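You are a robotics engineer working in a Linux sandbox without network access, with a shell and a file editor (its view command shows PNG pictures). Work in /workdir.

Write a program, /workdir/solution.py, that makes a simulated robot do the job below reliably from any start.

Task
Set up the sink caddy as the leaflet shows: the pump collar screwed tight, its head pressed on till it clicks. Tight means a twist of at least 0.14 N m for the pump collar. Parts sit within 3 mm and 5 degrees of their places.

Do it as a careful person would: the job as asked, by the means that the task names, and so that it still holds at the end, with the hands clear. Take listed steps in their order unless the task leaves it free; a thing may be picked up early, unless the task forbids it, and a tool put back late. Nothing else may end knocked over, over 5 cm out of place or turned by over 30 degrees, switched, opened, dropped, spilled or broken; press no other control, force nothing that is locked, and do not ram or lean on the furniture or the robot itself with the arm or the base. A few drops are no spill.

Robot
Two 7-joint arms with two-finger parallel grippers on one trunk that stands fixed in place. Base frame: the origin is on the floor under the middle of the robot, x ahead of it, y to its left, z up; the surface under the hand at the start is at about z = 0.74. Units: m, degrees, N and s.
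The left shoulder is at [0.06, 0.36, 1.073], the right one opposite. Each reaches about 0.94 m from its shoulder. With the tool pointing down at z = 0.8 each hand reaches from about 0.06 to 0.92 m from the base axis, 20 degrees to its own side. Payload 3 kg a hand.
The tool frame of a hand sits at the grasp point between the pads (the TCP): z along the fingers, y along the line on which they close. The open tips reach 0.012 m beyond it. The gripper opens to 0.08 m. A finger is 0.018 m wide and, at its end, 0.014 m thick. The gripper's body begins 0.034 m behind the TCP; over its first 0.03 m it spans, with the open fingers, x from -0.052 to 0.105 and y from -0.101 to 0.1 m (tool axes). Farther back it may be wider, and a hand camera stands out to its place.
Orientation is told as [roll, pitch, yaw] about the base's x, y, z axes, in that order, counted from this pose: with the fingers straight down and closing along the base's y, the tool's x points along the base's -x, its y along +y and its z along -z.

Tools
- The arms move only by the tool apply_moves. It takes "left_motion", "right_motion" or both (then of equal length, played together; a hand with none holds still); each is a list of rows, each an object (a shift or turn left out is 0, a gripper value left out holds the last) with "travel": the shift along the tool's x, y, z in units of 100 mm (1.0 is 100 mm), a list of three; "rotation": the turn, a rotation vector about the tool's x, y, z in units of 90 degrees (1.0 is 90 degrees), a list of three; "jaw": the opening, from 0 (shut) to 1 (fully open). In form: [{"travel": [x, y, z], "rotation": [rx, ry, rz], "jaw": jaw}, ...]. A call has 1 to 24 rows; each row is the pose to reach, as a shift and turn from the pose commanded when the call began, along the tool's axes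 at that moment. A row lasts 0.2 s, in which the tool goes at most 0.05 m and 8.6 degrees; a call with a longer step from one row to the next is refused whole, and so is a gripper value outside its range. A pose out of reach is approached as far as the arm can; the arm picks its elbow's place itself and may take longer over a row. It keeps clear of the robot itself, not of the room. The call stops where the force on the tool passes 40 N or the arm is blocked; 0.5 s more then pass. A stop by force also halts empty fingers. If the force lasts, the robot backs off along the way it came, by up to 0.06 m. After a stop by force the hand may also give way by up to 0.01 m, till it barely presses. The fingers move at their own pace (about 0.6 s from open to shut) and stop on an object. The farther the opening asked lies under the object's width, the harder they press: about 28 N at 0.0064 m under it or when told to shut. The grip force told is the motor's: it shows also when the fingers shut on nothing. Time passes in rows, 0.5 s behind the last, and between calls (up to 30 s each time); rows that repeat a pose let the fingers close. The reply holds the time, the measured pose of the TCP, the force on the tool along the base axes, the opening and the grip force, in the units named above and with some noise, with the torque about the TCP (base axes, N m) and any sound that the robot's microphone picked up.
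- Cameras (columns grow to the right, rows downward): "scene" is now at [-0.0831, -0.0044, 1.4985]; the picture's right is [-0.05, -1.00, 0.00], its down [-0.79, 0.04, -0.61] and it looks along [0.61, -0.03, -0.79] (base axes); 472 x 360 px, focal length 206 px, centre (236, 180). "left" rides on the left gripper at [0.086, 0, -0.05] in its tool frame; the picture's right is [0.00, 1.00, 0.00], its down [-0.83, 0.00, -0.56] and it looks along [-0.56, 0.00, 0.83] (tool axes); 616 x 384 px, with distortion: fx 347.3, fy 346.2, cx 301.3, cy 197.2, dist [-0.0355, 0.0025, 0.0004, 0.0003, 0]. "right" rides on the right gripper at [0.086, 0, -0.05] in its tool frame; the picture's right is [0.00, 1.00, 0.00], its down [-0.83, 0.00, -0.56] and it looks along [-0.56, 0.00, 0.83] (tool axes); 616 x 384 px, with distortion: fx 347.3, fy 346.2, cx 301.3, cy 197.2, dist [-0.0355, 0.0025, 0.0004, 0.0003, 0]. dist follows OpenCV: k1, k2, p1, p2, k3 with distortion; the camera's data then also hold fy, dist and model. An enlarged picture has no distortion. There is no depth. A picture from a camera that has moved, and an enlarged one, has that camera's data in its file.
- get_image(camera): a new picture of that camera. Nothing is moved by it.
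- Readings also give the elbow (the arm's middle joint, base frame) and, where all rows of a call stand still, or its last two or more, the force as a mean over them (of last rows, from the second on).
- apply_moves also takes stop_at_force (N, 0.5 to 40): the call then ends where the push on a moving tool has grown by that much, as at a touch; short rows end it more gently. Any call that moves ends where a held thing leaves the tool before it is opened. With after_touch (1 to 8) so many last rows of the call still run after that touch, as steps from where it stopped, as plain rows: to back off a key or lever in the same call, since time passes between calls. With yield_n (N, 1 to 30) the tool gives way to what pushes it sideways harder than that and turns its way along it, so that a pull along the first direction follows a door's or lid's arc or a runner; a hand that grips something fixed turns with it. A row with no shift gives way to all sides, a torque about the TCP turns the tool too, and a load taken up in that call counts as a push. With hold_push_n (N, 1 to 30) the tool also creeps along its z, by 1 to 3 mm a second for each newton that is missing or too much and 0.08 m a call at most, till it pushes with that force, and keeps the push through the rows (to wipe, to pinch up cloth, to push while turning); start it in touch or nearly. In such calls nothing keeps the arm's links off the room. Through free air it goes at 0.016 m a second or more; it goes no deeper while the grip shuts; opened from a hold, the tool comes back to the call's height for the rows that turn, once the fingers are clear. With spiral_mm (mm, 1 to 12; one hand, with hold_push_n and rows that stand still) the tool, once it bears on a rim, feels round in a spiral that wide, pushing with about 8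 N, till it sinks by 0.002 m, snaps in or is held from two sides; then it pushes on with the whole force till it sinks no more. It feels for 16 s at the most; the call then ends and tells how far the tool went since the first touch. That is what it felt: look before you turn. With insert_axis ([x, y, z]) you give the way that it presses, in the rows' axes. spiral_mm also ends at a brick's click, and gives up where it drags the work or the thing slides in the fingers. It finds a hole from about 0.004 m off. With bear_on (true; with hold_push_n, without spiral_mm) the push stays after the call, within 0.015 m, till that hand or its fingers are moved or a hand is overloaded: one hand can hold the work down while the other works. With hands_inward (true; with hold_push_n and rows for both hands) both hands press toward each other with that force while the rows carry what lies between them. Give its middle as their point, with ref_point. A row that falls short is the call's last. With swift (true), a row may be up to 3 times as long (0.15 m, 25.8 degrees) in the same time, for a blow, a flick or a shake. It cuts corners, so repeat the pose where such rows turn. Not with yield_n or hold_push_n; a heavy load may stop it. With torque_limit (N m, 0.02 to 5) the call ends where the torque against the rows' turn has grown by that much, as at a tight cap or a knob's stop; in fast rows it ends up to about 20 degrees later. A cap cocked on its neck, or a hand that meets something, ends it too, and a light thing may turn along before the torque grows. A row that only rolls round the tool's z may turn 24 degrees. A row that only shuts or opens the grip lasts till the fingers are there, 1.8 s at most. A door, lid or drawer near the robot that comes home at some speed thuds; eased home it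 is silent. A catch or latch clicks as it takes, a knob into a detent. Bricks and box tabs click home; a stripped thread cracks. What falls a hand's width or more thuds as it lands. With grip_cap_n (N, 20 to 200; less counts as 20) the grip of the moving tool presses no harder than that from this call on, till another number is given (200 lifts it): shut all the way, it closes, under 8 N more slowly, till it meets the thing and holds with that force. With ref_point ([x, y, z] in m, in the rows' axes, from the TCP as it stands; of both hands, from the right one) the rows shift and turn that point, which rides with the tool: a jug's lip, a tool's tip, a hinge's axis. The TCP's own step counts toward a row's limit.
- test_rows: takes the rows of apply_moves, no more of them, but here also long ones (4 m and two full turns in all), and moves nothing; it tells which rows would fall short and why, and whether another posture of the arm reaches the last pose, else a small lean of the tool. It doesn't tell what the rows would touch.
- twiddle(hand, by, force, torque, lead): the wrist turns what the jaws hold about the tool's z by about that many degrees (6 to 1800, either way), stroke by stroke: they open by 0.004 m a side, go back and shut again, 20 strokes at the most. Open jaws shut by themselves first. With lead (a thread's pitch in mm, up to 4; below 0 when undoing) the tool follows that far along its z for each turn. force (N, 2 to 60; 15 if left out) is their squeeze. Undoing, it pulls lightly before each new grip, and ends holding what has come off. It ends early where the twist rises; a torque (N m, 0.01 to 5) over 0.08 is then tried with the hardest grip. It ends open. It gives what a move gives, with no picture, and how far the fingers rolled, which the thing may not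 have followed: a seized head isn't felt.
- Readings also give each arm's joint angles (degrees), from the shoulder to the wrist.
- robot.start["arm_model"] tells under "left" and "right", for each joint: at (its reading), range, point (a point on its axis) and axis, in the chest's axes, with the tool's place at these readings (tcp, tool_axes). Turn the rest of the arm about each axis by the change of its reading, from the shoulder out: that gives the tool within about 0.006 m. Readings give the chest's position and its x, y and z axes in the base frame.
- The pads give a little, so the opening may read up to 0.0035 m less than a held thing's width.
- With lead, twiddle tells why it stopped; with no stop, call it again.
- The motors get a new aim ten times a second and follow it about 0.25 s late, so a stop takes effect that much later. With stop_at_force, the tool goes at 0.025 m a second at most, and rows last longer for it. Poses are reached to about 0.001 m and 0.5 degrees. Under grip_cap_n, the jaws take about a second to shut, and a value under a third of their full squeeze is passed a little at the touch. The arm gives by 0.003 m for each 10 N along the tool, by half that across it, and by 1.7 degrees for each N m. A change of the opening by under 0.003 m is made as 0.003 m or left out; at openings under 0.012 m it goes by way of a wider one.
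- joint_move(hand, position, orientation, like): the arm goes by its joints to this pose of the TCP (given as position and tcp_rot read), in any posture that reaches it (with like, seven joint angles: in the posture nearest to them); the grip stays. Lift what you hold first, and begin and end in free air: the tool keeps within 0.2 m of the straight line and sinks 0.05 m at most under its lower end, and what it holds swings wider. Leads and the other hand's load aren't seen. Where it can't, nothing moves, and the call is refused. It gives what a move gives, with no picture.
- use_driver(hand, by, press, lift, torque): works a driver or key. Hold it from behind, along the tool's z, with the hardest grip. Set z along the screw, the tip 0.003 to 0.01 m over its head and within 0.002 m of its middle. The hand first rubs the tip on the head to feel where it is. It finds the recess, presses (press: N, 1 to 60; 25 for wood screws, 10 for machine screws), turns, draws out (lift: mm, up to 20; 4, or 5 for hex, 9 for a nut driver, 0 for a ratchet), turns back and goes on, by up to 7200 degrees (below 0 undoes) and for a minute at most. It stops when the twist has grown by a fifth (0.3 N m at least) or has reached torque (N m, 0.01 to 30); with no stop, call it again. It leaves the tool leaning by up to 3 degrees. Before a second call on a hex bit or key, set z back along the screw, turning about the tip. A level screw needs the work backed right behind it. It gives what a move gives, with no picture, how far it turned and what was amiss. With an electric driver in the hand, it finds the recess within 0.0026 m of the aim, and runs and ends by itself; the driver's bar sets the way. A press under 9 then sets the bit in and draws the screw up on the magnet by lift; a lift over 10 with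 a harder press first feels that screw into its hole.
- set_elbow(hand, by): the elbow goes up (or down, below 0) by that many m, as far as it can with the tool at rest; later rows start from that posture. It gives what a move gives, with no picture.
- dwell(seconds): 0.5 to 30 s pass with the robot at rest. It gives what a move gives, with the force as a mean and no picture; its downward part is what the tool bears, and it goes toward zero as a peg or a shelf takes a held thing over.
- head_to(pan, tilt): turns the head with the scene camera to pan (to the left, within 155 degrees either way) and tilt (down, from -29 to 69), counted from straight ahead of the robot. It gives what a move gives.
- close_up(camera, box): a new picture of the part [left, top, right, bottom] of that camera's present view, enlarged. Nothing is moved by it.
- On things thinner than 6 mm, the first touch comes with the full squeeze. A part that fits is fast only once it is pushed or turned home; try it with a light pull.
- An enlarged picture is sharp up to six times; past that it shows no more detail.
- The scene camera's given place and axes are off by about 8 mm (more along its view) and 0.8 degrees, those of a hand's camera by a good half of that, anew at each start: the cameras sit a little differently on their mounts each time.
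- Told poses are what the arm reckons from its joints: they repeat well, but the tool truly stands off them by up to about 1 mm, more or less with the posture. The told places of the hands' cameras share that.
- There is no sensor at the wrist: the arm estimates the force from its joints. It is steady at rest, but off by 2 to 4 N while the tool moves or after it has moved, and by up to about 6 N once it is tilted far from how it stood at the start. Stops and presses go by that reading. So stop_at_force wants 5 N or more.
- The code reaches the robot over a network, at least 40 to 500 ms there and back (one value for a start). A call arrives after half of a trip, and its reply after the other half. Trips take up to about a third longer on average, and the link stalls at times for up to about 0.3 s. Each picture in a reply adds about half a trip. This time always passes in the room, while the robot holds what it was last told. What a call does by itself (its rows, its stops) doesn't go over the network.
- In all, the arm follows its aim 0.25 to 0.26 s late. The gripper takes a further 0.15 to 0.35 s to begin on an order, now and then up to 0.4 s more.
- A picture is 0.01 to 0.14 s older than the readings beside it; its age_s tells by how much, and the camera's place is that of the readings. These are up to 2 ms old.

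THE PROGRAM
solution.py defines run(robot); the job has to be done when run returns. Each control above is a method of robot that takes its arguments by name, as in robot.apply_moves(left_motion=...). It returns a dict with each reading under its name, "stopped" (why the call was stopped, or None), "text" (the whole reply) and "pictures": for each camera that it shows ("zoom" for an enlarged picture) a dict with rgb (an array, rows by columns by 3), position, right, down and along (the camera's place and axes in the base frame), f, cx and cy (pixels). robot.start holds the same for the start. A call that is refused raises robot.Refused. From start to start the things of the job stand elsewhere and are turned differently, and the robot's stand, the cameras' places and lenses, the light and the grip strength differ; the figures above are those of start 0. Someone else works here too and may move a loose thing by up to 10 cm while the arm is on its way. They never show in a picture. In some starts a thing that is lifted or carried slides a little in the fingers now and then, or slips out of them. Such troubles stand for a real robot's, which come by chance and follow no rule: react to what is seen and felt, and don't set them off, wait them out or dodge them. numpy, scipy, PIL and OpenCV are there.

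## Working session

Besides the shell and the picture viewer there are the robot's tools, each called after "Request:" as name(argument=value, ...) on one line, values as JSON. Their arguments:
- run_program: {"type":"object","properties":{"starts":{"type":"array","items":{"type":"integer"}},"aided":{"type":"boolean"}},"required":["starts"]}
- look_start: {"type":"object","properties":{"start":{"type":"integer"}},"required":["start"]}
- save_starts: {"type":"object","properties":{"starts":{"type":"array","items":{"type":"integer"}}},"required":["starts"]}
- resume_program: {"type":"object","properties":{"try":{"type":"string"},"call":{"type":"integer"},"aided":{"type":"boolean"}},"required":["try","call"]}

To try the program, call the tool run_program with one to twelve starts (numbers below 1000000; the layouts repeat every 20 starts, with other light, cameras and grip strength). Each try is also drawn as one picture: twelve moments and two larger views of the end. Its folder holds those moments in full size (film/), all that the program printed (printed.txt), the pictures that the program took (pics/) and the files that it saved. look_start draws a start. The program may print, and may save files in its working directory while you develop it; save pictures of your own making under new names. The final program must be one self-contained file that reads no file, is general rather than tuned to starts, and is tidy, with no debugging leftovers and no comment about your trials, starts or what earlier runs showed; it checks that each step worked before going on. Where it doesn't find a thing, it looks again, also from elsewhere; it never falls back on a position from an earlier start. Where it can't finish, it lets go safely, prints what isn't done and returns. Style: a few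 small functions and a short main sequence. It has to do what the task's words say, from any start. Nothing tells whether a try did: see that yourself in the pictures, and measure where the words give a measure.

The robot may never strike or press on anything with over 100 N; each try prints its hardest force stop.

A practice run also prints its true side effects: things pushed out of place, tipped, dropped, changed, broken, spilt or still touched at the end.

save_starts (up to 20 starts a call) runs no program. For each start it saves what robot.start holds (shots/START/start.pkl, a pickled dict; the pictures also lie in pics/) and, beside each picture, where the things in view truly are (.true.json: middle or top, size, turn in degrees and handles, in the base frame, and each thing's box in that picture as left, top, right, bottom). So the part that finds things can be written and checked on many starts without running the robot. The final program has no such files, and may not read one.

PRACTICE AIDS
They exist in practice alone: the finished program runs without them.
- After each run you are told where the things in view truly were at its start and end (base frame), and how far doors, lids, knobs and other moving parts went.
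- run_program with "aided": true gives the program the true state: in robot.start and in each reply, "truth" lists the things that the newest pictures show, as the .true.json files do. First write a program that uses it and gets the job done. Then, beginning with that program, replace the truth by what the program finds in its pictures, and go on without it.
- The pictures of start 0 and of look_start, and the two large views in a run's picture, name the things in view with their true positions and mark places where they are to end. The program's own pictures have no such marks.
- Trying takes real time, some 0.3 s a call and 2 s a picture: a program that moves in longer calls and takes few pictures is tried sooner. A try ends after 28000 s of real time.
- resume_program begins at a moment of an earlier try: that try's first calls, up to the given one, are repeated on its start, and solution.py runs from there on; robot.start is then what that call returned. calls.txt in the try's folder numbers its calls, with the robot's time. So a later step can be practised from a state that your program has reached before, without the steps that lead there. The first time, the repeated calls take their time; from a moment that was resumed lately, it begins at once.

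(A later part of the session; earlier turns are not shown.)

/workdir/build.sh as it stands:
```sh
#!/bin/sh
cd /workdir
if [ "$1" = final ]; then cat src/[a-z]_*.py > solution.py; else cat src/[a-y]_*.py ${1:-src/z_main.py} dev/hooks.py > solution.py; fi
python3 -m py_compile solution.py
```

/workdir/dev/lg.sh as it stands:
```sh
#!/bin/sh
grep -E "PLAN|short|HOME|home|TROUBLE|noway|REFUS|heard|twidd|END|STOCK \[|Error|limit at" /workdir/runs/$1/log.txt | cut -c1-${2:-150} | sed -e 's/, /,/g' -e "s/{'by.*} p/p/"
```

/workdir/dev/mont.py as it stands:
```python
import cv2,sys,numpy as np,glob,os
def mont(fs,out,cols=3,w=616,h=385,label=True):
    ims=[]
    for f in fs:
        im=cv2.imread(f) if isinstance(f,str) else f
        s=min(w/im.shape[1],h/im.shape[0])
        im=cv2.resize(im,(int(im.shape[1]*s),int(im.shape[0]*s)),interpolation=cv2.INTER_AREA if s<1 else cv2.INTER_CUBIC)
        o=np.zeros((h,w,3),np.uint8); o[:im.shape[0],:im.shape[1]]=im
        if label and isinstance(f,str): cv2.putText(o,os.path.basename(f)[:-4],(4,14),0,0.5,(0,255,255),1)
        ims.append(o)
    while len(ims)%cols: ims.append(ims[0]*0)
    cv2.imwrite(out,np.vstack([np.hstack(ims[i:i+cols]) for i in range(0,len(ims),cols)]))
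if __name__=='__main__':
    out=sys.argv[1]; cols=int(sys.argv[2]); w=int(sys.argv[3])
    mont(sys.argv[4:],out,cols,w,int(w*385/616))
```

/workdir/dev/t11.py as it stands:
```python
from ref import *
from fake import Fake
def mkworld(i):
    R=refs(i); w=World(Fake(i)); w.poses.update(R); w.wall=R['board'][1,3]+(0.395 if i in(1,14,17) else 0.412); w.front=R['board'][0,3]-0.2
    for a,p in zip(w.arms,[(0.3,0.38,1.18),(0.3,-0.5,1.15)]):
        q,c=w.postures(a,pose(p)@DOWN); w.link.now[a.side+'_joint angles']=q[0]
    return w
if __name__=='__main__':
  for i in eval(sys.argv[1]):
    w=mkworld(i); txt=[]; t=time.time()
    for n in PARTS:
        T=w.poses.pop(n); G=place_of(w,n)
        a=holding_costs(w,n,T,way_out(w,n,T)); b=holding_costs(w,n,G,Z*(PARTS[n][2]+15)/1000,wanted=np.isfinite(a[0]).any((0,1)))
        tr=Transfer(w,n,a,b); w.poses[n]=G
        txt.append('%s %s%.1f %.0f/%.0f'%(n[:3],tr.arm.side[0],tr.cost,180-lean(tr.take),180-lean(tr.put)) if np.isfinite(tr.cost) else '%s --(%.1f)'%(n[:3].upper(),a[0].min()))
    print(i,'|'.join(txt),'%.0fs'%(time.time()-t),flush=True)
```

```bash
cd /workdir && for s in 2 6 11 12; do echo == $s; dev/lg.sh 018_start$s 110 | sed -e 's/^ *//' | awk '{$2=""; print}' | grep -v "^[0-9.]* *home" ; done
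```

```text
== 2
0.0  STOCK ['board','bottle','brush','caddy','collar','cup','grid','head','leaflet','rail','sco
260.4  PLAN bottle right w 50 tilt 0/0 final 3s
325.7  short bottle 0.1
356.4  HOME bottle True [0.0,0.6,0.1] [0.2,-0.0,-1.0]
369.3  PLAN collar left w 33 tilt 30/60 final 15s
445.3  short collar 0.9
468.5  HOME collar True [0.0,-0.3,-0.8] [0.2,-0.3,-0.0]
556.9  twidd r 0 p [0.5825,-0.1448,0.8513] F [1
581.0  HOME collar True [1.0,-0.4,-1.0] [0.5,0.1,0.0]
596.2  PLAN head left w 25 tilt 0/0 final 8s
664.0  short head 4.0
704.2  HOME head True [0.0,-0.4,-3.1] [3.1,2.0,0.1]
734.0  apply r 24 {'stop_at_force': 28} p [0.5819,-0.1458,0.9049] F [0.1,0.8,2.2] w 0.0 30.6 th
760.1  HOME head True [0.1,0.2,0.1] [1.1,-0.5,-0.2]
776.7  PLAN grid right w 3 tilt 0/0 final 0s
831.8  TROUBLE joint_move was refused: it found no way there; nothing moved
831.8  REFUSED joint_move was refused: it found no way there; nothing moved
833.3  TROUBLE joint_move was refused: it found no way there; nothing moved
833.3  REFUSED joint_move was refused: it found no way there; nothing moved
833.3  TROUBLE joint_move was refused: it found no way there; nothing moved
833.3  REFUSED joint_move was refused: it found no way there; nothing moved
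833.3  TROUBLE joint_move was refused: it found no way there; nothing moved
833.3  REFUSED joint_move was refused: it found no way there; nothing moved
855.2  short grid 0.0
869.2  TROUBLE joint_move was refused: it found no way there; nothing moved
869.2  REFUSED joint_move was refused: it found no way there; nothing moved
871.0  TROUBLE joint_move was refused: it found no way there; nothing moved
871.0  REFUSED joint_move was refused: it found no way there; nothing moved
871.0  TROUBLE joint_move was refused: it found no way there; nothing moved
871.0  REFUSED joint_move was refused: it found no way there; nothing moved
871.0  TROUBLE joint_move was refused: it found no way there; nothing moved
871.0  REFUSED joint_move was refused: it found no way there; nothing moved
875.0  TROUBLE joint_move was refused: it found no way there; nothing moved
875.0  REFUSED joint_move was refused: it found no way there; nothing moved
878.2  TROUBLE joint_move was refused: it found no way there; nothing moved
878.2  REFUSED joint_move was refused: it found no way there; nothing moved
878.2  TROUBLE joint_move was refused: it found no way there; nothing moved
878.2  REFUSED joint_move was refused: it found no way there; nothing moved
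878.2  TROUBLE joint_move was refused: it found no way there; nothing moved
878.2  REFUSED joint_move was refused: it found no way there; nothing moved
881.9  HOME grid True [-0.3,0.1,0.1] [-0.4,0.1,0.1]
895.9  PLAN scourer right w 30 tilt 0/0 [0.481,-0.43] 0s
934.1  short scourer 2.5
951.9  PLAN scourer right w 68 tilt 15/15 final 0s
1003.6  short scourer 1.0
1027.2  HOME scourer False [0.5,-0.1,0.3] [-0.1,0.2,-3.6]
1027.2  TROUBLE the scourer does not sit right
1027.2  STOCK ['scourer']
1116.1  PLAN scourer right w 68 tilt 1/0 final 0s
1173.7  short scourer 1.3
1199.8  HOME scourer True [-0.8,0.9,0.8] [0.1,0.1,-0.6]
1212.7  PLAN cup right w 54 tilt 0/0 final 2s
1271.4  short cup 1.1
1294.4  HOME cup True [0.3,0.3,-0.3] [0.3,-0.2,-0.0]
1308.0  PLAN brush right w 30 tilt 0/0 final 2s
1371.1  short brush 0.5
1400.6  HOME brush True [-0.2,-0.0,0.3] [0.2,-0.4,-0.0]
1412.0  PLAN rail left w 8 tilt 15/15 final 1s
1469.5  short rail 0.3
1488.1  HOME rail True [-0.3,0.8,-0.8] [1.3,-1.2,0.1]
1501.1  END ['bottle','collar','head','grid','scourer','cup','brush','rail'] ['collar','head'] cpu
== 6
0.0  STOCK ['board','bottle','brush','caddy','collar','cup','grid','head','leaflet','rail','sco
264.4  PLAN bottle left w 50 tilt 0/0 final 3s
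315.6  short bottle 19.9
339.9  HOME bottle True [-0.1,-0.3,0.5] [-0.2,0.0,0.6]
353.1  PLAN collar left w 14 tilt 43/45 final 19s
430.0  short collar 0.7
453.0  HOME collar True [0.3,-0.7,0.3] [-0.3,-0.4,0.0]
543.1  twidd r 0 p [0.5728,-0.0555,0.8526] F [2
560.0  HOME collar True [0.4,-1.0,0.1] [0.0,0.3,0.0]
573.4  PLAN head left w 25 tilt 30/30 final 6s
633.1  short head 1.6
658.5  HOME head True [-1.1,-0.6,-0.5] [0.8,0.4,-2.0]
688.3  apply r 24 {'stop_at_force': 28} p [0.5732,-0.0553,0.9051] F [2.6,1.6,3.8] w 0.0 32.2 th
712.5  HOME head True [-0.6,0.2,0.2] [0.0,0.4,-0.8]
725.8  PLAN grid left w 3 tilt 0/0 final 0s
778.5  TROUBLE joint_move was refused: it found no way there; nothing moved
778.5  REFUSED joint_move was refused: it found no way there; nothing moved
794.0  short grid 0.1
818.1  HOME grid True [0.4,-0.0,0.3] [-0.3,0.1,0.1]
832.3  PLAN scourer left w 30 tilt 0/0 [0.431,-0.31] 1s
843.1  apply l 1 jaw p [0.5048,0.3448,0.8241] F [1.1,1.8,1.9] w 0.0191 37.7 the force on the to
862.6  short scourer 0.4
886.2  PLAN scourer right w 68 tilt 15/15 final 0s
900.7  apply r 1 jaw p [0.432,-0.3107,0.8148] F [0.5,2.1,4.2] w 0.0309 41.3 the force on the to
941.6  short scourer 0.7
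960.5  HOME scourer True [-0.7,0.3,0.9] [-0.0,-0.1,0.6]
971.6  PLAN cup right w 54 tilt 0/0 final 2s
1033.6  short cup 0.8
1062.9  HOME cup True [0.2,-0.8,-0.2] [-0.4,0.2,-0.0]
1074.7  PLAN brush left w 30 tilt 15/15 final 3s
1147.3  short brush 0.7
1171.7  HOME brush True [0.1,0.7,0.9] [0.1,-1.6,-0.0]
1184.5  PLAN rail left w 8 tilt 0/0 final 1s
1238.5  short rail 19.0
1266.2  short rail 0.5
1286.9  HOME rail True [-0.3,0.2,-0.2] [-0.2,-0.0,-0.2]
1299.2  END ['bottle','collar','head','grid','scourer','cup','brush','rail'] ['collar','head'] cpu
== 11
0.0  STOCK ['board','bottle','brush','caddy','collar','cup','grid','head','leaflet','rail','sco
270.1  PLAN bottle right w 50 tilt 0/0 final 3s
332.5  short bottle 0.6
368.6  HOME bottle True [-0.1,0.6,0.3] [0.3,-0.2,-1.7]
382.4  PLAN collar right w 6 tilt 6/0 [0.431,-0.4253] 14s
434.0  short collar -1.1
454.8  PLAN collar right w 33 tilt 43/45 final 12s
539.5  short collar 6.2
581.4  short collar 6.3
625.1  short collar 0.2
651.7  HOME collar True [-0.0,1.2,0.1] [0.6,-0.4,-0.0]
743.1  twidd r 0 p [0.5597,-0.146,0.8527] F [-1
762.3  HOME collar True [0.1,-0.0,-0.4] [0.1,0.3,0.0]
774.3  PLAN head right w 25 tilt 0/0 final 10s
836.6  short head 4.8
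877.5  short head 3.9
903.3  HOME head True [0.3,-0.4,-2.2] [2.7,-0.0,0.3]
934.1  apply r 24 {'stop_at_force': 28} p [0.5598,-0.146,0.9048] F [-0.5,-0.6,3.6] w 0.0 30.2 t
959.1  HOME head True [0.5,-0.4,-0.2] [-0.8,-0.3,1.1]
973.0  PLAN grid left w 3 tilt 0/0 final 0s
1041.1  short grid -0.2
1064.6  TROUBLE joint_move was refused: it found no way there; nothing moved
1064.6  REFUSED joint_move was refused: it found no way there; nothing moved
1064.6  TROUBLE joint_move was refused: it found no way there; nothing moved
1064.6  REFUSED joint_move was refused: it found no way there; nothing moved
1064.6  TROUBLE joint_move was refused: it found no way there; nothing moved
1064.6  REFUSED joint_move was refused: it found no way there; nothing moved
1064.6  TROUBLE joint_move was refused: it found no way there; nothing moved
1064.6  REFUSED joint_move was refused: it found no way there; nothing moved
1069.7  HOME grid True [0.9,0.2,0.1] [-0.2,-0.2,0.5]
1085.3  PLAN scourer right w 30 tilt 0/0 [0.431,-0.41] 1s
1122.1  short scourer 1.0
1141.7  PLAN scourer right w 68 tilt 15/15 final 0s
1200.7  short scourer 0.8
1230.8  HOME scourer True [0.2,-0.1,0.1] [-0.1,0.3,-1.7]
1243.5  PLAN cup right w 54 tilt 0/0 final 3s
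1312.5  short cup 0.5
1340.5  HOME cup True [-0.6,0.3,0.0] [0.2,-0.3,-0.0]
1353.1  PLAN brush left w 30 tilt 15/15 final 2s
1420.3  short brush 0.5
1443.3  HOME brush True [-0.7,-0.0,0.4] [-0.2,0.6,-0.0]
1457.2  PLAN rail right w 8 tilt 15/15 final 1s
1523.6  short rail 0.9
1545.1  HOME rail True [0.1,0.7,0.4] [0.7,-0.8,0.1]
1556.1  END ['bottle','collar','head','grid','scourer','cup','brush','rail'] ['collar','head'] cpu
== 12
0.0  STOCK ['board','bottle','brush','caddy','collar','cup','grid','head','leaflet','rail','sco
304.0  PLAN bottle left w 50 tilt 0/0 final 1s
370.3  short bottle 20.3
408.0  HOME bottle True [-0.3,-0.4,0.1] [0.0,-0.2,-0.4]
421.2  PLAN collar right w 6 tilt 1/0 [0.481,-0.4453] 15s
479.0  short collar 1.2
501.3  PLAN collar right w 33 tilt 28/60 final 16s
587.4  short collar 0.5
612.0  HOME collar True [0.1,0.3,-0.5] [-0.2,0.1,-0.0]
706.4  twidd r 0 p [0.5757,-0.1439,0.8521] F [0
728.8  HOME collar True [0.8,0.9,-0.6] [0.3,-0.1,-0.0]
742.2  PLAN head right w 25 tilt 0/0 final 6s
818.5  short head -0.0
852.6  HOME head True [0.5,0.2,-1.3] [-0.3,-1.7,2.6]
910.4  HOME head True [0.1,-0.2,-1.1] [-1.4,-1.7,0.2]
944.0  apply r 24 {'stop_at_force': 28} p [0.5788,-0.1437,0.9046] F [-0.3,-1.4,0.4] w 0.0 33.4
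971.0  HOME head True [0.0,0.1,0.1] [0.6,0.3,-0.2]
986.7  PLAN grid right w 3 tilt 0/0 final 1s
1046.8  TROUBLE joint_move was refused: it found no way there; nothing moved
1046.8  REFUSED joint_move was refused: it found no way there; nothing moved
1051.0  TROUBLE joint_move was refused: it found no way there; nothing moved
1051.0  REFUSED joint_move was refused: it found no way there; nothing moved
1051.0  TROUBLE joint_move was refused: it found no way there; nothing moved
1051.0  REFUSED joint_move was refused: it found no way there; nothing moved
1051.0  TROUBLE joint_move was refused: it found no way there; nothing moved
1051.0  REFUSED joint_move was refused: it found no way there; nothing moved
1071.1  short grid 0.3
1096.3  HOME grid True [-0.2,0.1,0.2] [-0.3,0.0,0.1]
1112.7  PLAN scourer right w 30 tilt 0/0 [0.481,-0.43] 1s
1158.6  short scourer 1.0
1182.5  PLAN scourer right w 68 tilt 15/15 final 1s
1197.6  apply r 1 jaw p [0.482,-0.4305,0.8154] F [-0.2,2.1,3.7] w 0.0309 42.1 the force on the t
1251.5  short scourer 0.9
1281.5  HOME scourer True [-0.1,0.1,0.5] [-0.0,0.1,-1.2]
1295.9  PLAN cup right w 54 tilt 0/0 final 3s
1370.4  short cup 1.4
1410.3  HOME cup True [0.4,0.5,-0.2] [-0.3,-0.1,0.0]
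1425.4  PLAN brush left w 30 tilt 15/15 final 4s
1435.5  TROUBLE the brush is not where it was
1435.5  STOCK ['brush']
1544.0  PLAN brush left w 30 tilt 15/15 final 3s
1620.3  short brush 0.9
1649.8  HOME brush True [0.3,1.0,0.7] [-0.4,1.1,-0.0]
1664.8  PLAN rail left w 8 tilt 15/15 final 1s
1739.3  short rail 1.9
1765.5  HOME rail True [0.7,0.5,-0.2] [0.1,0.0,-0.2]
1777.7  END ['bottle','collar','head','grid','scourer','cup','brush','rail'] ['collar','head'] cpu
```

View /workdir/runs/018_start8/film.png

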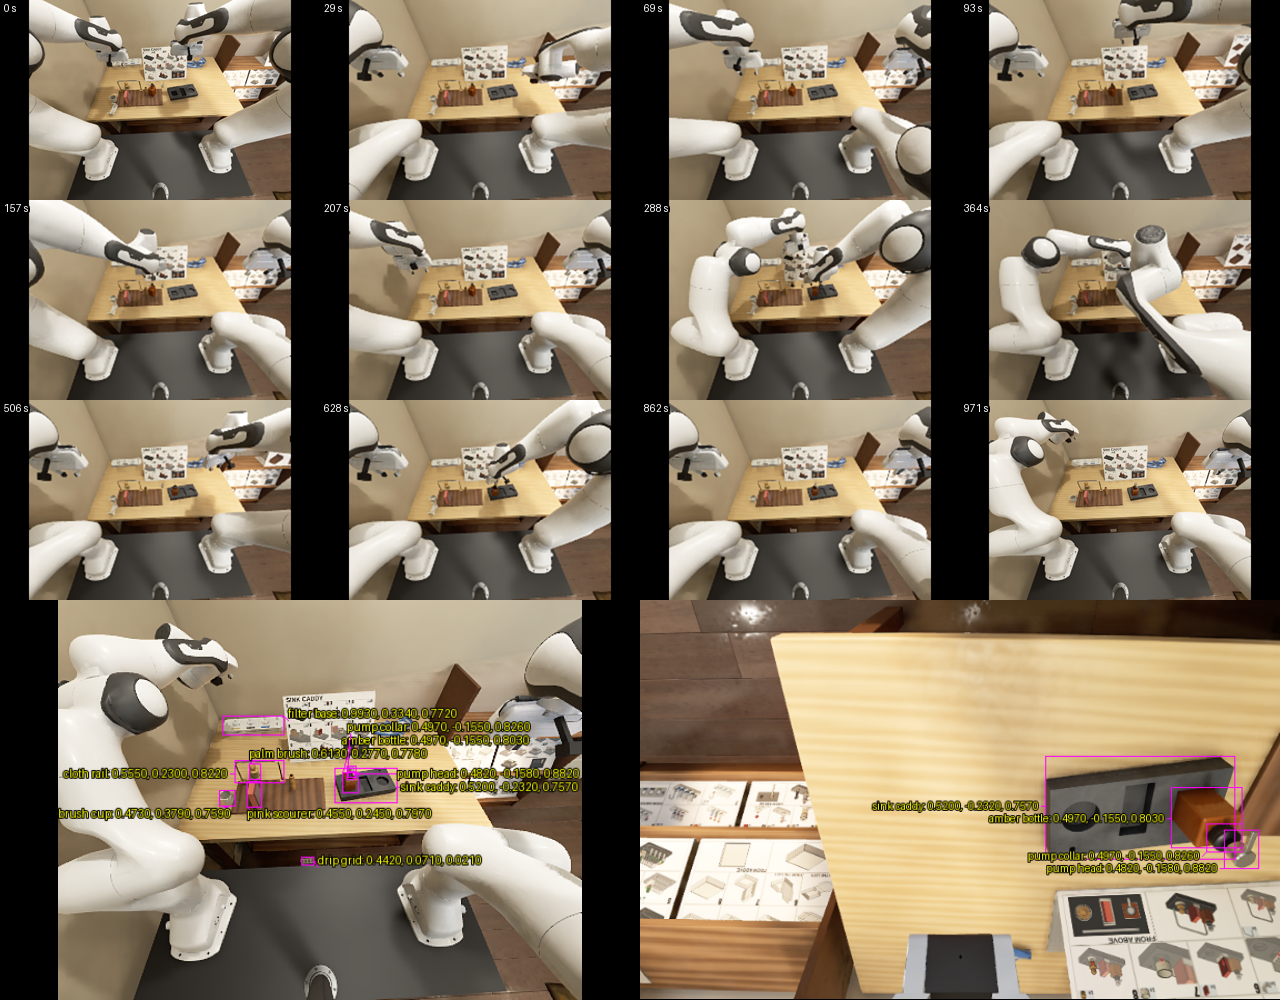

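```bash
cd /workdir && ls runs/018_start8 | grep -v "^o[0-9]" ; ls runs/018_start8/film; sed -n 372,378p runs/018_start8/calls.txt; grep -B3 -A6 "REFUSED" runs/018_start11/log.txt | cut -c1-200 | head -40; du -sh runs; df -h /workdir | tail -1
```

```text
calls.txt
data.pkl
film
film.png
log.txt
pics
printed.txt
solution.py
00_0s.png
01_29s.png
02_69s.png
03_93s.png
04_157s.png
05_207s.png
06_288s.png
07_364s.png
08_506s.png
09_628s.png
10_862s.png
11_971s.png
372 675.5 s get_image
373 675.6 s close_up
374 679.9 s joint_move
375 681.7 s joint_move
376 683.7 s joint_move
377 685.7 s joint_move
378 688.9 s joint_move
1062.3 #524     joint r 0   p [0.4676, -0.3598, 0.8585] F [-0.1, -0.7, 2.2] w 0.0 30.7  
1064.6 #525     joint r 0   p [0.2246, -0.2389, 0.8719] F [0.7, -1.1, 2.7] w 0.0 30.6  
1064.6 #526 TROUBLE joint_move was refused: it found no way there; nothing moved
1064.6 #526 REFUSED joint_move was refused: it found no way there; nothing moved
1064.6 #527 TROUBLE joint_move was refused: it found no way there; nothing moved
1064.6 #527 REFUSED joint_move was refused: it found no way there; nothing moved
1064.6 #528 TROUBLE joint_move was refused: it found no way there; nothing moved
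1064.6 #528 REFUSED joint_move was refused: it found no way there; nothing moved
1064.6 #529 TROUBLE joint_move was refused: it found no way there; nothing moved
1064.6 #529 REFUSED joint_move was refused: it found no way there; nothing moved
1068.4 #530     joint r 0   p [0.4679, -0.3599, 0.8377] F [-0.3, 0.0, 2.5] w 0.0 30.5  
1069.7 #533   fit grid 183-188 0.70 d [-0.1, -0.2, -0.2] [0.3, -0.4, -0.2] at [0.5533, -0.2266, 0.7758] lean 0.3
1069.7 #533   fit caddy 183-188 0.78 d [-0.0, 0.0, -0.0] [0.0, 0.0, 0.0] at [0.5641, -0.2267, 0.7577] lean 0.1
1069.7 #533   fit grid 183-188 0.71 d [0.1, -0.9, 0.1] [-0.1, 0.2, 0.5] at [0.5533, -0.2266, 0.7758] lean 0.2
1069.7 #533   fit caddy 183-188 0.78 d [-0.0, 0.0, -0.0] [0.0, 0.0, 0.0] at [0.5641, -0.2267, 0.7577] lean 0.1
1069.7 #533 HOME grid True [0.9, 0.2, 0.1] [-0.2, -0.2, 0.5]
2.6G	runs
/dev/vda        252G  4.1G   78G   6% /
```

```bash
cd /workdir && cat > solution.py <<'E'
import numpy as np, cv2
def show(tag, r):
    t = [x for x in r.get("truth", []) if "grid" in x["name"]]
    print(tag, r.get("t"), r.get("right_position"), r.get("right_tcp_rot"), r.get("right_gripper_width"), r.get("heard"), [{k: v for k, v in x.items() if k in ("middle", "turn", "size")} for x in t])
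def run(robot):
    show("start", robot.start); print(robot.start["text"][:600])
    for k in range(4):
        show("scene", robot.get_image(camera="scene"))
    show("right", robot.get_image(camera="right"))
    show("dwell", robot.dwell(seconds=2))
    show("scene", robot.get_image(camera="scene"))
E
```

```text
(no output)
```

Request:
resume_program(try="018_start8", call=375, aided=true)

```text
start 8: the program ran to its end; ended at 685 s after 7 calls; force stops 0; side effects: sc grid on the floor; picture: runs/019_start8/film.png
truly, at the start (base frame, m): sink caddy middle [0.52, -0.232, 0.757], turned -81.0 degrees; cloth rail middle [0.555, 0.23, 0.822], turned 0.0 degrees; drip grid middle [0.364, 0.359, 0.768], turned -106.0 degrees; pink scourer middle [0.455, 0.245, 0.797], turned -90.0 degrees; brush cup middle [0.473, 0.379, 0.759], turned -82.0 degrees; palm brush middle [0.613, 0.277, 0.778], turned -107.0 degrees; amber bottle middle [0.512, 0.038, 0.801], turned -126.0 degrees; pump collar middle [0.631, 0.061, 0.755], turned -36.0 degrees; pump head middle [0.621, -0.063, 0.751], turned 72.0 degrees; caddy parts board middle [0.485, 0.15, 0.789], turned -90.0 degrees; caddy leaflet middle [0.795, -0.094, 0.873], turned -87.0 degrees
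truly, at the end (base frame, m): sink caddy middle [0.52, -0.232, 0.757], turned -81.0 degrees; cloth rail middle [0.555, 0.23, 0.822], turned 0.0 degrees; drip grid middle [0.453, 0.067, 0.021], turned 47.0 degrees; pink scourer middle [0.455, 0.245, 0.797], turned -90.0 degrees; brush cup middle [0.473, 0.379, 0.759], turned -82.0 degrees; palm brush middle [0.613, 0.277, 0.778], turned -107.0 degrees; amber bottle middle [0.497, -0.155, 0.803], turned -171.0 degrees; pump collar middle [0.497, -0.155, 0.826], turned -124.0 degrees; pump head middle [0.482, -0.158, 0.882], turned -82.0 degrees; caddy parts board middle [0.485, 0.15, 0.789], turned -90.0 degrees; caddy leaflet middle [0.795, -0.094, 0.873], turned -87.0 degrees
start 681.7 [0.398, 0.051, 0.8469] [-1.9, -0.7, 127.4] 0.0 None [{'size': [0.038, 0.088, 0.042]}]
t: 681.7
left_position: [0.2997, 0.3793, 1.1801]
left_tcp_rot: [0.1, 0.0, -0.1]
left_force: [1.0, 0.9, 0.5]
left_moment: [-0.31, -0.03, -0.14]
left_gripper_width: 0.0458
left_finger_force: 0.0
left_joint angles: [0.3, -59.8, -3.0, 149.5, -2.7, 90.2, -1.3]
left_elbow: [-0.171, 0.3651, 1.3031]
right_position: [0.398, 0.051, 0.8469]
right_tcp_rot: [-1.9, -0.7, 127.4]
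right_force: [1.0, -1.3, -0.4]
right_moment: [0.18, -0.05, -0.02]
right_gripper_width: 0.0
right_finger_force: 26.9
right_joint angles: [38.8, 18.9, 11.1, 132.4, -7.1, 27.2, -71.9]
right_elbow: [0.1889, -0.2362, 1.3462]
chest positio
scene None None None None None [{'size': [0.038, 0.088, 0.042]}]
scene None None None None None []
scene None None None None None []
scene None None None None None []
right None None None None None []
dwell 684.9 [0.3981, 0.052, 0.8471] [-1.7, -1.1, 127.4] 0.0 None []
scene None None None None None [{'size': [0.038, 0.088, 0.042]}]
```

```bash
cd /workdir && ls runs/019_start8/pics; cat runs/019_start8/calls.txt | tail -10; python3 - <<'E'
import pickle,cv2,numpy as np
d=pickle.load(open('/workdir/runs/018_start8/data.pkl','rb'))
print(list(d['truth'].items())[:1])
import glob,json
print(open(sorted(glob.glob('/workdir/shots/*/pics/*true.json'))[0]).read()[:700])
E
cd runs/019_start8; python3 ../../dev/mont.py ../../m.png 3 520 pics/*.png ../018_start8/o131.jpg
```

```text
418_scene.json
418_scene.png
419_scene.json
419_scene.png
420_scene.json
420_scene.png
421_scene.json
421_scene.png
422_right.json
422_right.png
424_scene.json
424_scene.png
373 675.6 s close_up
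374 679.9 s joint_move
375 681.7 s joint_move
376 681.8 s get_image
377 681.9 s get_image
378 682.0 s get_image
379 682.1 s get_image
380 682.2 s get_image
381 684.9 s dwell
382 684.9 s get_image
[]
{"time_s": 0.0, "things": [{"name": "sink caddy", "centre": [0.568, -0.198, 0.757], "size": [0.25, 0.13, 0.034], "yaw": -83.0, "tilt": 0, "foot_top_z": [0.74, 0.774], "box": [-19, 30, 77, 187]}, {"name": "cloth rail", "centre": [0.605, 0.23, 0.822], "size": [0.008, 0.19, 0.14], "yaw": 0.0, "tilt": 0, "foot_top_z": [0.752, 0.892], "box": [250, 158, 511, 250]}, {"name": "drip grid", "centre": [0.387, 0.215, 0.761], "size": [0.038, 0.088, 0.042], "yaw": -160.0, "tilt": 0, "foot_top_z": [0.74, 0.782]}, {"name": "pink scourer", "centre": [0.505, 0.245, 0.797], "size": [0.03, 0.068, 0.09], "yaw": -90.0, "tilt": 0, "foot_top_z": [0.752, 0.842], "box": [364, 2, 449, 126]}, {"name": "brush cup", "cen
```

View /workdir/m.png

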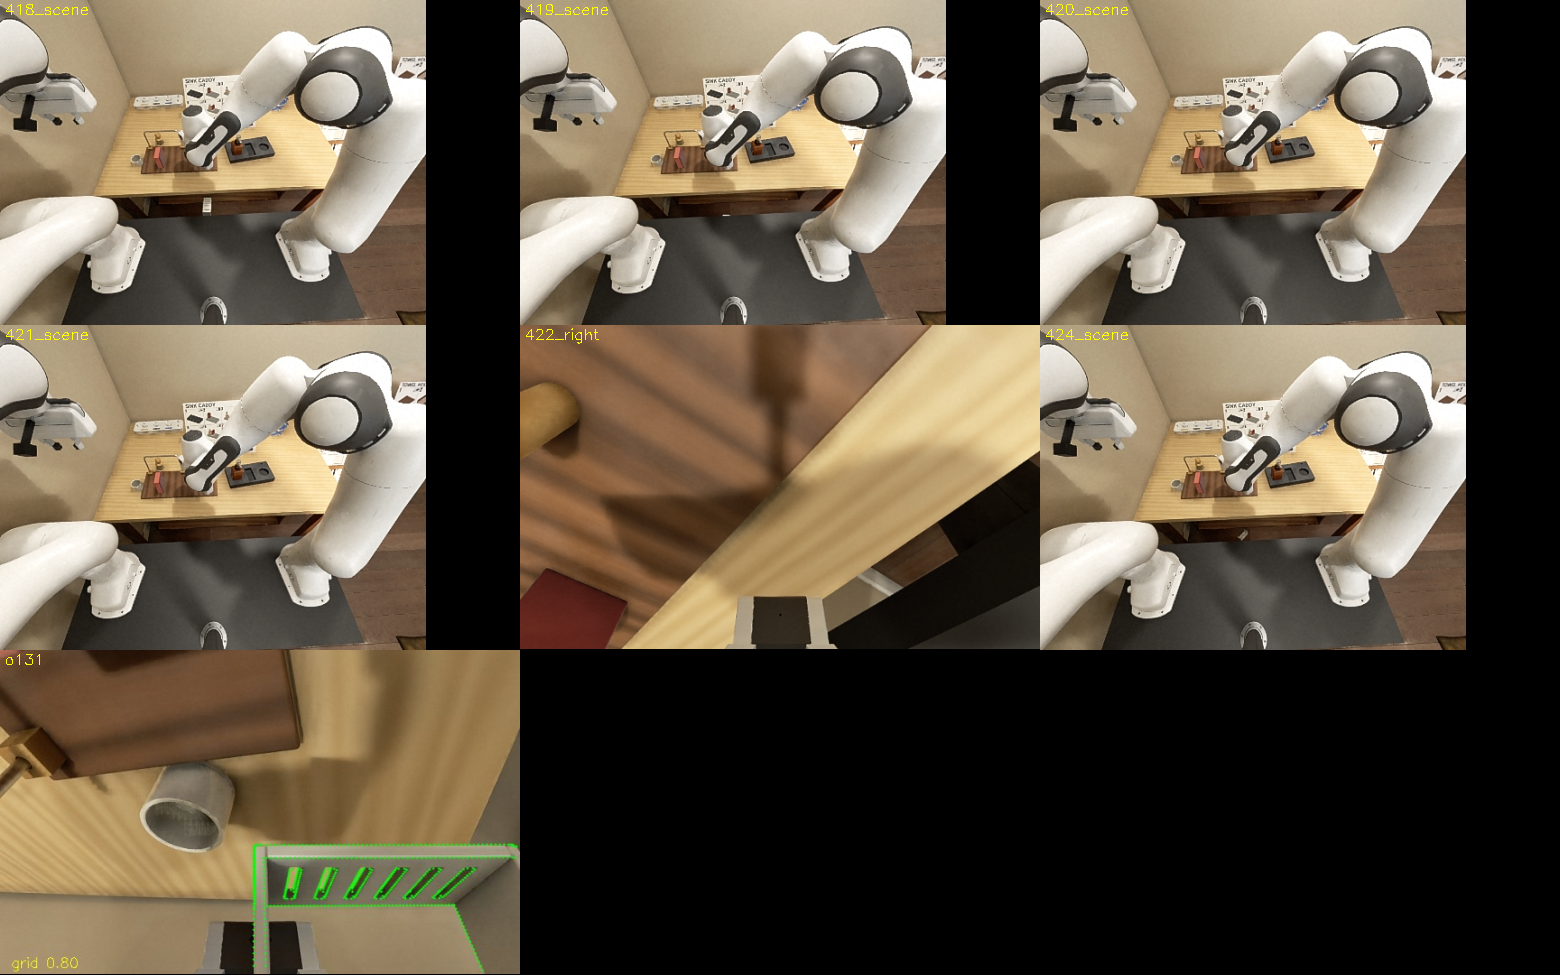

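```bash
cd /workdir && cat > solution.py <<'E'
import numpy as np, cv2
def show(tag, r):
    t = [x for x in r.get("truth", []) if "grid" in x["name"]]
    print(tag, r.get("t"), r.get("right_position"), r.get("right_gripper_width"), r.get("right_finger_force"), r.get("heard"), (r.get("stopped") or "")[-30:], [(x["centre"], x["yaw"], x["tilt"]) for x in t])
def run(robot):
    show("start", robot.start); print(robot.start["right_tcp_rot"])
    for k in range(4):
        show("right", robot.get_image(camera="right"))
        r = robot.dwell(seconds=0.5); show("dwell", r)
        if r["right_gripper_width"] < 0.001: break
    else:
        r = robot.joint_move(hand="right", position=[0.398, 0.051, 0.8469], orientation=[-1.9, -0.7, 127.4], like=[38.8, 18.9, 11.1, 132.4, -7.1, 27.2, -71.9]); show("move", r)
    for k in range(3): show("scene", robot.get_image(camera="scene"))
    show("dwell", robot.dwell(seconds=1)); show("scene", robot.get_image(camera="scene"))
E
```

```text
(no output)
```

Request:
resume_program(try="018_start8", call=374, aided=true)

```text
start 8: the program ran to its end; ended at 688 s after 14 calls; force stops 0; side effects: sc grid is still touched; picture: runs/020_start8/film.png
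truly, at the start (base frame, m): sink caddy middle [0.52, -0.232, 0.757], turned -81.0 degrees; cloth rail middle [0.555, 0.23, 0.822], turned 0.0 degrees; drip grid middle [0.364, 0.359, 0.768], turned -106.0 degrees; pink scourer middle [0.455, 0.245, 0.797], turned -90.0 degrees; brush cup middle [0.473, 0.379, 0.759], turned -82.0 degrees; palm brush middle [0.613, 0.277, 0.778], turned -107.0 degrees; amber bottle middle [0.512, 0.038, 0.801], turned -126.0 degrees; pump collar middle [0.631, 0.061, 0.755], turned -36.0 degrees; pump head middle [0.621, -0.063, 0.751], turned 72.0 degrees; caddy parts board middle [0.485, 0.15, 0.789], turned -90.0 degrees; caddy leaflet middle [0.795, -0.094, 0.873], turned -87.0 degrees
truly, at the end (base frame, m): sink caddy middle [0.52, -0.232, 0.757], turned -81.0 degrees; cloth rail middle [0.555, 0.23, 0.822], turned 0.0 degrees; drip grid middle [0.367, 0.023, 0.835], turned -53.0 degrees; pink scourer middle [0.455, 0.245, 0.797], turned -90.0 degrees; brush cup middle [0.473, 0.379, 0.759], turned -82.0 degrees; palm brush middle [0.613, 0.277, 0.778], turned -107.0 degrees; amber bottle middle [0.497, -0.155, 0.803], turned -171.0 degrees; pump collar middle [0.497, -0.155, 0.826], turned -124.0 degrees; pump head middle [0.482, -0.158, 0.882], turned -82.0 degrees; caddy parts board middle [0.485, 0.15, 0.789], turned -90.0 degrees; caddy leaflet middle [0.795, -0.094, 0.873], turned -87.0 degrees
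start 679.9 [0.4671, 0.1947, 0.98] 0.004 34.7 None  [([0.429, 0.183, 0.964], -80.0, 14)]
[-7.9, -4.2, 102.5]
right None None None None None  [([0.429, 0.183, 0.964], -80.0, 14)]
dwell 681.1 [0.467, 0.1951, 0.9799] 0.004 34.6 None  [([0.428, 0.184, 0.964], -80.0, 14)]
right None None None None None  [([0.428, 0.184, 0.964], -80.0, 14)]
dwell 682.3 [0.467, 0.1951, 0.9799] 0.004 35.6 None  [([0.428, 0.184, 0.964], -80.0, 14)]
right None None None None None  [([0.428, 0.184, 0.964], -80.0, 14)]
dwell 683.5 [0.467, 0.1951, 0.9799] 0.004 34.8 None  [([0.428, 0.184, 0.964], -80.0, 14)]
right None None None None None  [([0.428, 0.184, 0.964], -80.0, 14)]
dwell 684.7 [0.467, 0.1951, 0.9799] 0.004 35.2 None  [([0.428, 0.184, 0.964], -80.0, 14)]
move 686.3 [0.398, 0.0511, 0.847] 0.004 34.8 None  [([0.367, 0.023, 0.835], -53.0, 15)]
scene None None None None None  [([0.367, 0.023, 0.835], -53.0, 15)]
scene None None None None None  [([0.367, 0.022, 0.835], -53.0, 15)]
scene None None None None None  [([0.367, 0.023, 0.835], -53.0, 15)]
dwell 688.2 [0.3979, 0.0509, 0.8471] 0.004 35.0 None  [([0.367, 0.023, 0.835], -53.0, 15)]
scene None None None None None  [([0.367, 0.023, 0.835], -53.0, 15)]
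```

```bash
cd /workdir && cat > solution.py <<'E'
import numpy as np, cv2
def show(tag, r):
    t = [x for x in r.get("truth", []) if "grid" in x["name"]]
    print(tag, r.get("t"), r.get("right_position"), r.get("right_gripper_width"), r.get("right_finger_force"), r.get("heard"), (r.get("stopped") or "")[-30:], [(x["centre"], x["yaw"], x["tilt"]) for x in t])
def run(robot):
    show("start", robot.start)
    show("open", robot.apply_moves(right_motion=[dict(jaw=0.3)]))
    show("dwell", robot.dwell(seconds=1)); show("scene", robot.get_image(camera="scene")); show("right", robot.get_image(camera="right"))
E
```

```text
(no output)
```

Request:
resume_program(try="018_start8", call=374, aided=true)

```text
start 8: the program ran to its end; ended at 683 s after 4 calls; force stops 0; side effects: none; picture: runs/021_start8/film.png
truly, at the start (base frame, m): sink caddy middle [0.52, -0.232, 0.757], turned -81.0 degrees; cloth rail middle [0.555, 0.23, 0.822], turned 0.0 degrees; drip grid middle [0.364, 0.359, 0.768], turned -106.0 degrees; pink scourer middle [0.455, 0.245, 0.797], turned -90.0 degrees; brush cup middle [0.473, 0.379, 0.759], turned -82.0 degrees; palm brush middle [0.613, 0.277, 0.778], turned -107.0 degrees; amber bottle middle [0.512, 0.038, 0.801], turned -126.0 degrees; pump collar middle [0.631, 0.061, 0.755], turned -36.0 degrees; pump head middle [0.621, -0.063, 0.751], turned 72.0 degrees; caddy parts board middle [0.485, 0.15, 0.789], turned -90.0 degrees; caddy leaflet middle [0.795, -0.094, 0.873], turned -87.0 degrees
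truly, at the end (base frame, m): sink caddy middle [0.52, -0.232, 0.757], turned -81.0 degrees; cloth rail middle [0.555, 0.23, 0.822], turned 0.0 degrees; drip grid middle [0.41, 0.176, 0.773], turned -37.0 degrees; pink scourer middle [0.455, 0.245, 0.797], turned -90.0 degrees; brush cup middle [0.473, 0.379, 0.759], turned -82.0 degrees; palm brush middle [0.613, 0.277, 0.778], turned -107.0 degrees; amber bottle middle [0.497, -0.155, 0.803], turned -171.0 degrees; pump collar middle [0.497, -0.155, 0.826], turned -124.0 degrees; pump head middle [0.482, -0.158, 0.882], turned -82.0 degrees; caddy parts board middle [0.485, 0.15, 0.789], turned -90.0 degrees
start 679.9 [0.4671, 0.1947, 0.98] 0.004 34.7 None  [([0.429, 0.183, 0.964], -80.0, 14)]
open 681.1 [0.4671, 0.195, 0.98] 0.024 0.1 thud  [([0.41, 0.176, 0.773], -37.0, 0)]
dwell 682.6 [0.4671, 0.195, 0.98] 0.024 0.2 None  [([0.41, 0.176, 0.773], -37.0, 0)]
scene None None None None None  [([0.41, 0.176, 0.773], -37.0, 0)]
right None None None None None  [([0.41, 0.176, 0.773], -37.0, 0)]
```

```bash
cd /workdir && ./build.sh && cat dev/lib.py && cat dev/t34.py && cat dev/t14.py && sed -n '/1425.4/,/1435.5.*STOCK/p' runs/018_start12/log.txt | cut -c1-170
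```

```text
import sys,glob,os,pickle,time
for _f in sorted(glob.glob('/workdir/src/[a-y]_*.py')): exec(compile(open(_f).read(),_f,'exec'))
from util import loaddata, save, truth
from mont import mont
np.set_printoptions(precision=4,suppress=True,linewidth=160)
def rundir(i): return sorted(glob.glob(f'/workdir/runs/009_start{i}')+glob.glob(f'/workdir/runs/010_start{i}'))[0]
CAMERA = frame((0.0863, 0, -0.051), (-0.5616, 0, 0.8274), (-0.8274, 0, -0.5616))
def dataset(d):
    d=rundir(d) if isinstance(d,int) else d; D=loaddata(d if d.startswith('/') else '/workdir/runs/'+d); arms={k:Mount(MOUNT,CAMERA) for k in('left','right')}; out=[]
    for p in D['pics']:
        if p['cam']=='scene': continue
        tool=p['tool'] if 'tool' in p else out[-1].tool
        sc=[(FINGER,tool@pose(Y*0.04)),(FINGER,tool@turned(Z,180)@pose(Y*0.04))]
        P=Picture(p,tool,arms[p['cam']],out[-1].drift if out and p['tag']!='wide' else Slack(DRIFT),sc); P.tag=p['tag']; P.cam=p['cam']; P.rgb=p['rgb']; out.append(P)
    return out,D['truth'],arms
def tpose(t,z=None):
    c=list(t['centre']); c[2]=t['foot_top_z'][0] if z is None else z
    return pose(c,(0,0,t['yaw']))
def draw(P,items,scale=1,others=()):
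    im=cv2.resize(P.rgb,None,fx=scale,fy=scale,interpolation=cv2.INTER_CUBIC)
    for shape,T in items:
        pts,_=shape.outline(carry(inv(T),P.camera[:3,3])[0]); pts=carry(T,pts)
        pts=pts[~P.hidden(pts,others)]
        for u in (P.pixels(pts)+0.5)*scale-0.5: cv2.circle(im,tuple(int(round(x*8)) for x in u),6,(0,255,0),-1,cv2.LINE_AA,3)
    return im[:,:,::-1]
def plane(P,T,x0,x1,y0,y1,res,grid=10):
    """picture resampled on the xy plane of T, mm units, y up"""
    xs,ys=np.meshgrid(np.arange(x0,x1,res),np.arange(y1,y0,-res))
    im=sample(P.rgb,P.pixels(carry(T,np.stack([xs,ys,0*xs],-1).reshape(-1,3)/1000).reshape(xs.shape+(3,)))).copy()
    o=im.copy()
    for x in np.arange(np.ceil(x0/grid)*grid,x1,grid):
        u=int(round((x-x0)/res)); cv2.line(o,(u,0),(u,9999),(0,255,255),1); cv2.putText(im,'%g'%x,(u+1,10),0,0.35,(0,255,0),1); cv2.putText(o,'%g'%x,(u+1,10),0,0.35,(0,255,0),1)
    for y in np.arange(np.ceil(y0/grid)*grid,y1,grid):
        v=int(round((y1-y)/res)); cv2.line(o,(0,v),(9999,v),(0,255,255),1); cv2.putText(im,'%g'%y,(1,v-1),0,0.35,(0,255,0),1); cv2.putText(o,'%g'%y,(1,v-1),0,0.35,(0,255,0),1)
    return cv2.addWeighted(im,0.7,o,0.3,0)[:,:,::-1]
LONG=dict(caddy='sink caddy',rail='cloth rail',grid='drip grid',scourer='pink scourer',cup='brush cup',brush='palm brush',bottle='amber bottle',collar='pump collar',head='pump head',board='caddy parts board',leaflet='caddy leaflet')
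def calibrated(d):
    Ps,tr,arms=dataset(d); S=[P for P in Ps if P.tag=='sink caddy']
    T,s=fit(SHAPES['caddy'],tpose(tr['sink caddy']),S,reach=0.012,give=LEVEL,free=list(arms.values())+[P.drift for P in S])
    return Ps,tr,T
def pics(Ps,n): return [P for P in Ps if P.tag==LONG[n]]
def facing(P,c,axis):
    """plane through c that holds axis (as x) and faces the camera"""
    v=P.camera[:3,3]-c; axis=unit(np.array(axis,float)); n=unit(v-axis*(v@axis)); return frame(c,n,np.cross(n,axis))
def cached(i):
    f=f'/workdir/dev/cache/cal{i}.pkl'
    Ps,tr,arms=dataset(i)
    if not os.path.exists(f):
        Ps,tr,T=calibrated(i); os.makedirs('/workdir/dev/cache',exist_ok=True)
        pickle.dump(([P.mount.offset for P in Ps],T),open(f,'wb')); Ps,tr,arms=dataset(i)
    off,T=pickle.load(open(f,'rb'))
    for P,o in zip(Ps,off): P.mount.add(o-P.mount.offset)
    return Ps,tr,T
def set_table(Ps):
    for P in Ps[:2]: note_table_colour(P)
def old_set_table(Ps):
    for P in Ps:
        if P.tag=='wide' and not hasattr(P.mount,'table_colour'):
            P.mount.table_colour=np.zeros(3,np.float32)
            g=np.stack(np.meshgrid(np.arange(0.42,0.8,0.01),np.arange(-0.6,0.5,0.01),[0.74]),-1).reshape(-1,3); g=g[~P.hidden(g)]
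            c=sample(P.colours(1),P.pixels(g)[None])[0]
            w=np.abs(c[:,:2]-(0.19,0.36)).max(1)<0.12; c=c[w]; c=c[c[:,2]>np.median(c[:,2])-0.1]
            P.mount.table_colour=np.median(c,0)-np.float32((0,0,0.04))
SYM=dict(bottle=turned(Z,np.arange(0,360,90.)),grid=turned(Z,np.array([0,180.])),rail=turned(Z,np.array([0,180.])),scourer=np.array([np.eye(4),pose((0,0,0.09),(180,0,0))]))
def err(n,A,B):
    m=pose(SHAPES[n].middle)
    if n in('cup','brush','collar'): return gap(A@m,B@m)[0]*1000,np.degrees(np.arccos(np.clip(A[:3,2]@B[:3,2],-1,1)))
    d,a=gap(A@SYM.get(n,np.eye(4)[None])@m,B@m); return d[a.argmin()]*1000,a.min()
def plan_view(w,extra=(),f='m.png',res=0.001,ret=False):
    im=np.full((int(0.8/res),int(1.1/res),3),255,np.uint8); items=[(n,carry(T,SHAPES[n].surface(0.003))) for n,T in w.poses.items() if n in SOUGHT]
    pts=np.vstack([p for n,p in items]); pts=pts[pts[:,2].argsort()]
    col=cv2.applyColorMap(np.clip((pts[:,2]-0.74)/0.16*255,0,255).astype(np.uint8),cv2.COLORMAP_JET)[:,0]
    for p,c in zip(pts,col): cv2.circle(im,(int((0.65-p[1])/res),int((1.0-p[0])/res)),2,c.tolist(),-1)
    for P in extra:
        for p in P: cv2.circle(im,(int((0.65-p[1])/res),int((1.0-p[0])/res)),1,(0,0,0),-1)
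    cv2.line(im,(int((0.65-w.wall)/res),0),(int((0.65-w.wall)/res),9999),(0,0,0))
    if ret: return im
    cv2.imwrite(f,im)
def rundata(d):
    """pictures of an online run with the poses believed at the time"""
    D=pickle.load(open(f'/workdir/runs/{d}/data.pkl','rb')); M={k:Mount(MOUNT,D['mounts'][k][2]) for k in('left','right')}; out=[]; dr={}
    for k in M: M[k].add(D['mounts'][k][0]); M[k].table_colour=D['mounts'][k][1]
    for i,p in enumerate(D['pics']):
        p=dict(p,rgb=cv2.imdecode(p['rgb'],1)); me=p['cam']=='right'; sc=[]
        for k,(T,w,load) in enumerate(p['tools']):
            sc+=[(FINGER,F) for F in every(T,OBLONG,pose(Y*w/2))]+[(PALM,T)]*(k!=me)
        zoom='dist' not in p
        P=Picture(p,p['tools'][me][0],M[p['cam']],out[-1].drift if zoom else Slack(DRIFT),sc); P.no=i; P.zoom=zoom; P.rgb=p['rgb']; P.cam=p['cam']; P.tool,P.width,P.load=p['tools'][me]; P.poses=p['poses']; P.tools=p['tools']; P.done=p['done']; P.data=p
        out.append(P)
    return out,D,M
class Start:
    class Refused(Exception): pass
    def __init__(s,D):
        s.start=dict(pickle.load(open('/workdir/shots/0/start.pkl','rb')))
        s.start['arm_model']=D['start']['arm_model'] if 'start' in D else s.start['arm_model']
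def runworld(d):
    Ps,D,M=rundata(d); w=World(Start(D)); w.wall,w.front=D['wall'],D['front']
    for a in w.arms: a.mount=M[a.side]
    for a,p in zip(w.arms,[(0.3,0.38,1.18),(0.3,-0.5,1.15)]): w.link.now[a.side+'_joint angles']=w.postures(a,pose(p)@DOWN)[0][0]
    return w,Ps,D
from t14 import *
def synth(seed):
    g=np.random.default_rng(seed); w=mkworld(int(g.integers(20))); B=w.poses['board'][:3,3]; names=['bottle','collar','head','grid','cup','brush']
    for n in names: del w.poses[n]
    for n in names:
        rest=SOUGHT[n][1][0] if g.random()<0.8 or n in('cup','grid','head') else SOUGHT[n][1][-1]
        while True:
            T=settler(w,n)((pose(B+np.r_[g.uniform(-0.15,0.19),g.uniform(-0.28,0.26),0],(0,0,g.uniform(0,360)))@pose(turn=rest)@pose(-SHAPES[n].middle))[None])[0]
            p=carry(T,SHAPES[n].surface(0.004)); m=carry(T,SHAPES[n].middle)[0]
            if w.distance(p+0.006*Z,(),0.01).min()>0.004 and w.distance(p,('board',),0.01,floor=False).min()>0.008 and m[2]<0.81 and (p[:,2].min()<0.741 or w.distance(np.r_[m[:2],0.75][None],(),0.01,floor=False)[0]<0): break
        w.poses[n]=T
    return w
if __name__=='__main__':
    for s in eval(sys.argv[1]):
        r=whole(synth(s)); print(s,[x for x in r.split('|') if 'FAIL' in x or ' r' in x[6:]],r.count('|')+1,r.split()[-2],flush=True)
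from t11 import *
import resource
def whole(w):
    txt=[]; t=time.time()
    for n in PARTS:
        for k in range(5):
            try: p=plan(w,n)
            except Trouble as e: txt.append('FAIL %s'%e); break
            h=p.take; r=clearance(w,h.tool[None],p.width,h.shift,(p.name,))[0]
            txt.append('%s %s w%.0f %.0f/%.0f'%(p.name[:3],p.arm.side[0],1000*p.width,180-lean(p.take.tool),180-lean(p.put.tool))+(' r%.1f'%(1000*r))*int(r<0.007)+('' if p.final else ' via%.0f'%lean(p.put.T))); w.poses[p.name]=p.put.T
            if p.final: break
        else: txt.append('FAIL loop')
        w.poses[n]=place_of(w,n); w.placed.append(n)
    return '|'.join(txt)+' %.0fs %dMB'%(time.time()-t,resource.getrusage(0).ru_maxrss>>10)
if __name__=='__main__':
    for i in eval(sys.argv[1]): print(i,whole(mkworld(i)),flush=True)
1425.4 #652     joint r 0   p [0.2999, -0.4997, 1.15] F [-1.8, -0.8, -1.3] w 0.0669 0.1  
1425.4 #652 PLAN brush left w 30 tilt 15/15 final 4s
1430.6 #653     apply l 1 jaw  p [0.3001, 0.3797, 1.1796] F [0.3, -1.0, 1.1] w 0.043 0.0  
1434.0 #654     joint l 0   p [0.5615, 0.3952, 0.87] F [0.4, 0.1, 0.6] w 0.043 0.1  
1435.5 #657   fit brush 221-221 0.48 d [0.1, 0.4, 0.1] [-0.1, -0.1, -0.1] at [0.5434, 0.3938, 0.7782] lean 0.1
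1435.5 #657   fit brush 220-221 0.53 d [-0.3, -0.0, 0.0] [0.7, 0.5, 0.1] at [0.5434, 0.3937, 0.7801] lean 5.6
1435.5 #657   fit brush 220-221 0.48 d [-0.0, 0.1, 0.1] [-0.0, -0.0, -1.4] at [0.5434, 0.3938, 0.7781] lean 0.0
1435.5 #657   fit brush 220-221 0.53 d [-4.1, 0.3, -0.6] [-0.2, 6.2, -0.1] at [0.5435, 0.3937, 0.7813] lean 6.8
1435.5 #657   fit brush 220-221 0.53 d [-3.0, -1.7, -0.9] [-4.6, 5.7, -0.5] at [0.5435, 0.3938, 0.7808] lean 5.8
1435.5 #657   fit brush 220-221 0.48 d [-0.1, -0.0, 0.1] [-0.0, -0.0, -1.1] at [0.5434, 0.3938, 0.7781] lean 0.0
1435.5 #657   fit brush 220-221 0.56 d [-0.3, -0.1, 1.8] [0.4, 0.2, -0.1] at [0.5431, 0.3937, 0.7801] lean 0.4
1435.5 #657   fit brush 220-221 0.48 d [0.2, 0.1, 0.1] [-0.0, -0.0, -0.6] at [0.5434, 0.3938, 0.7781] lean 0.0
1435.5 #657   find brush 0.53 [0.5435, 0.3937, 0.7813] lean 7
1435.5 #657 TROUBLE the brush is not where it was
1435.5 #657 STOCK ['brush']
```

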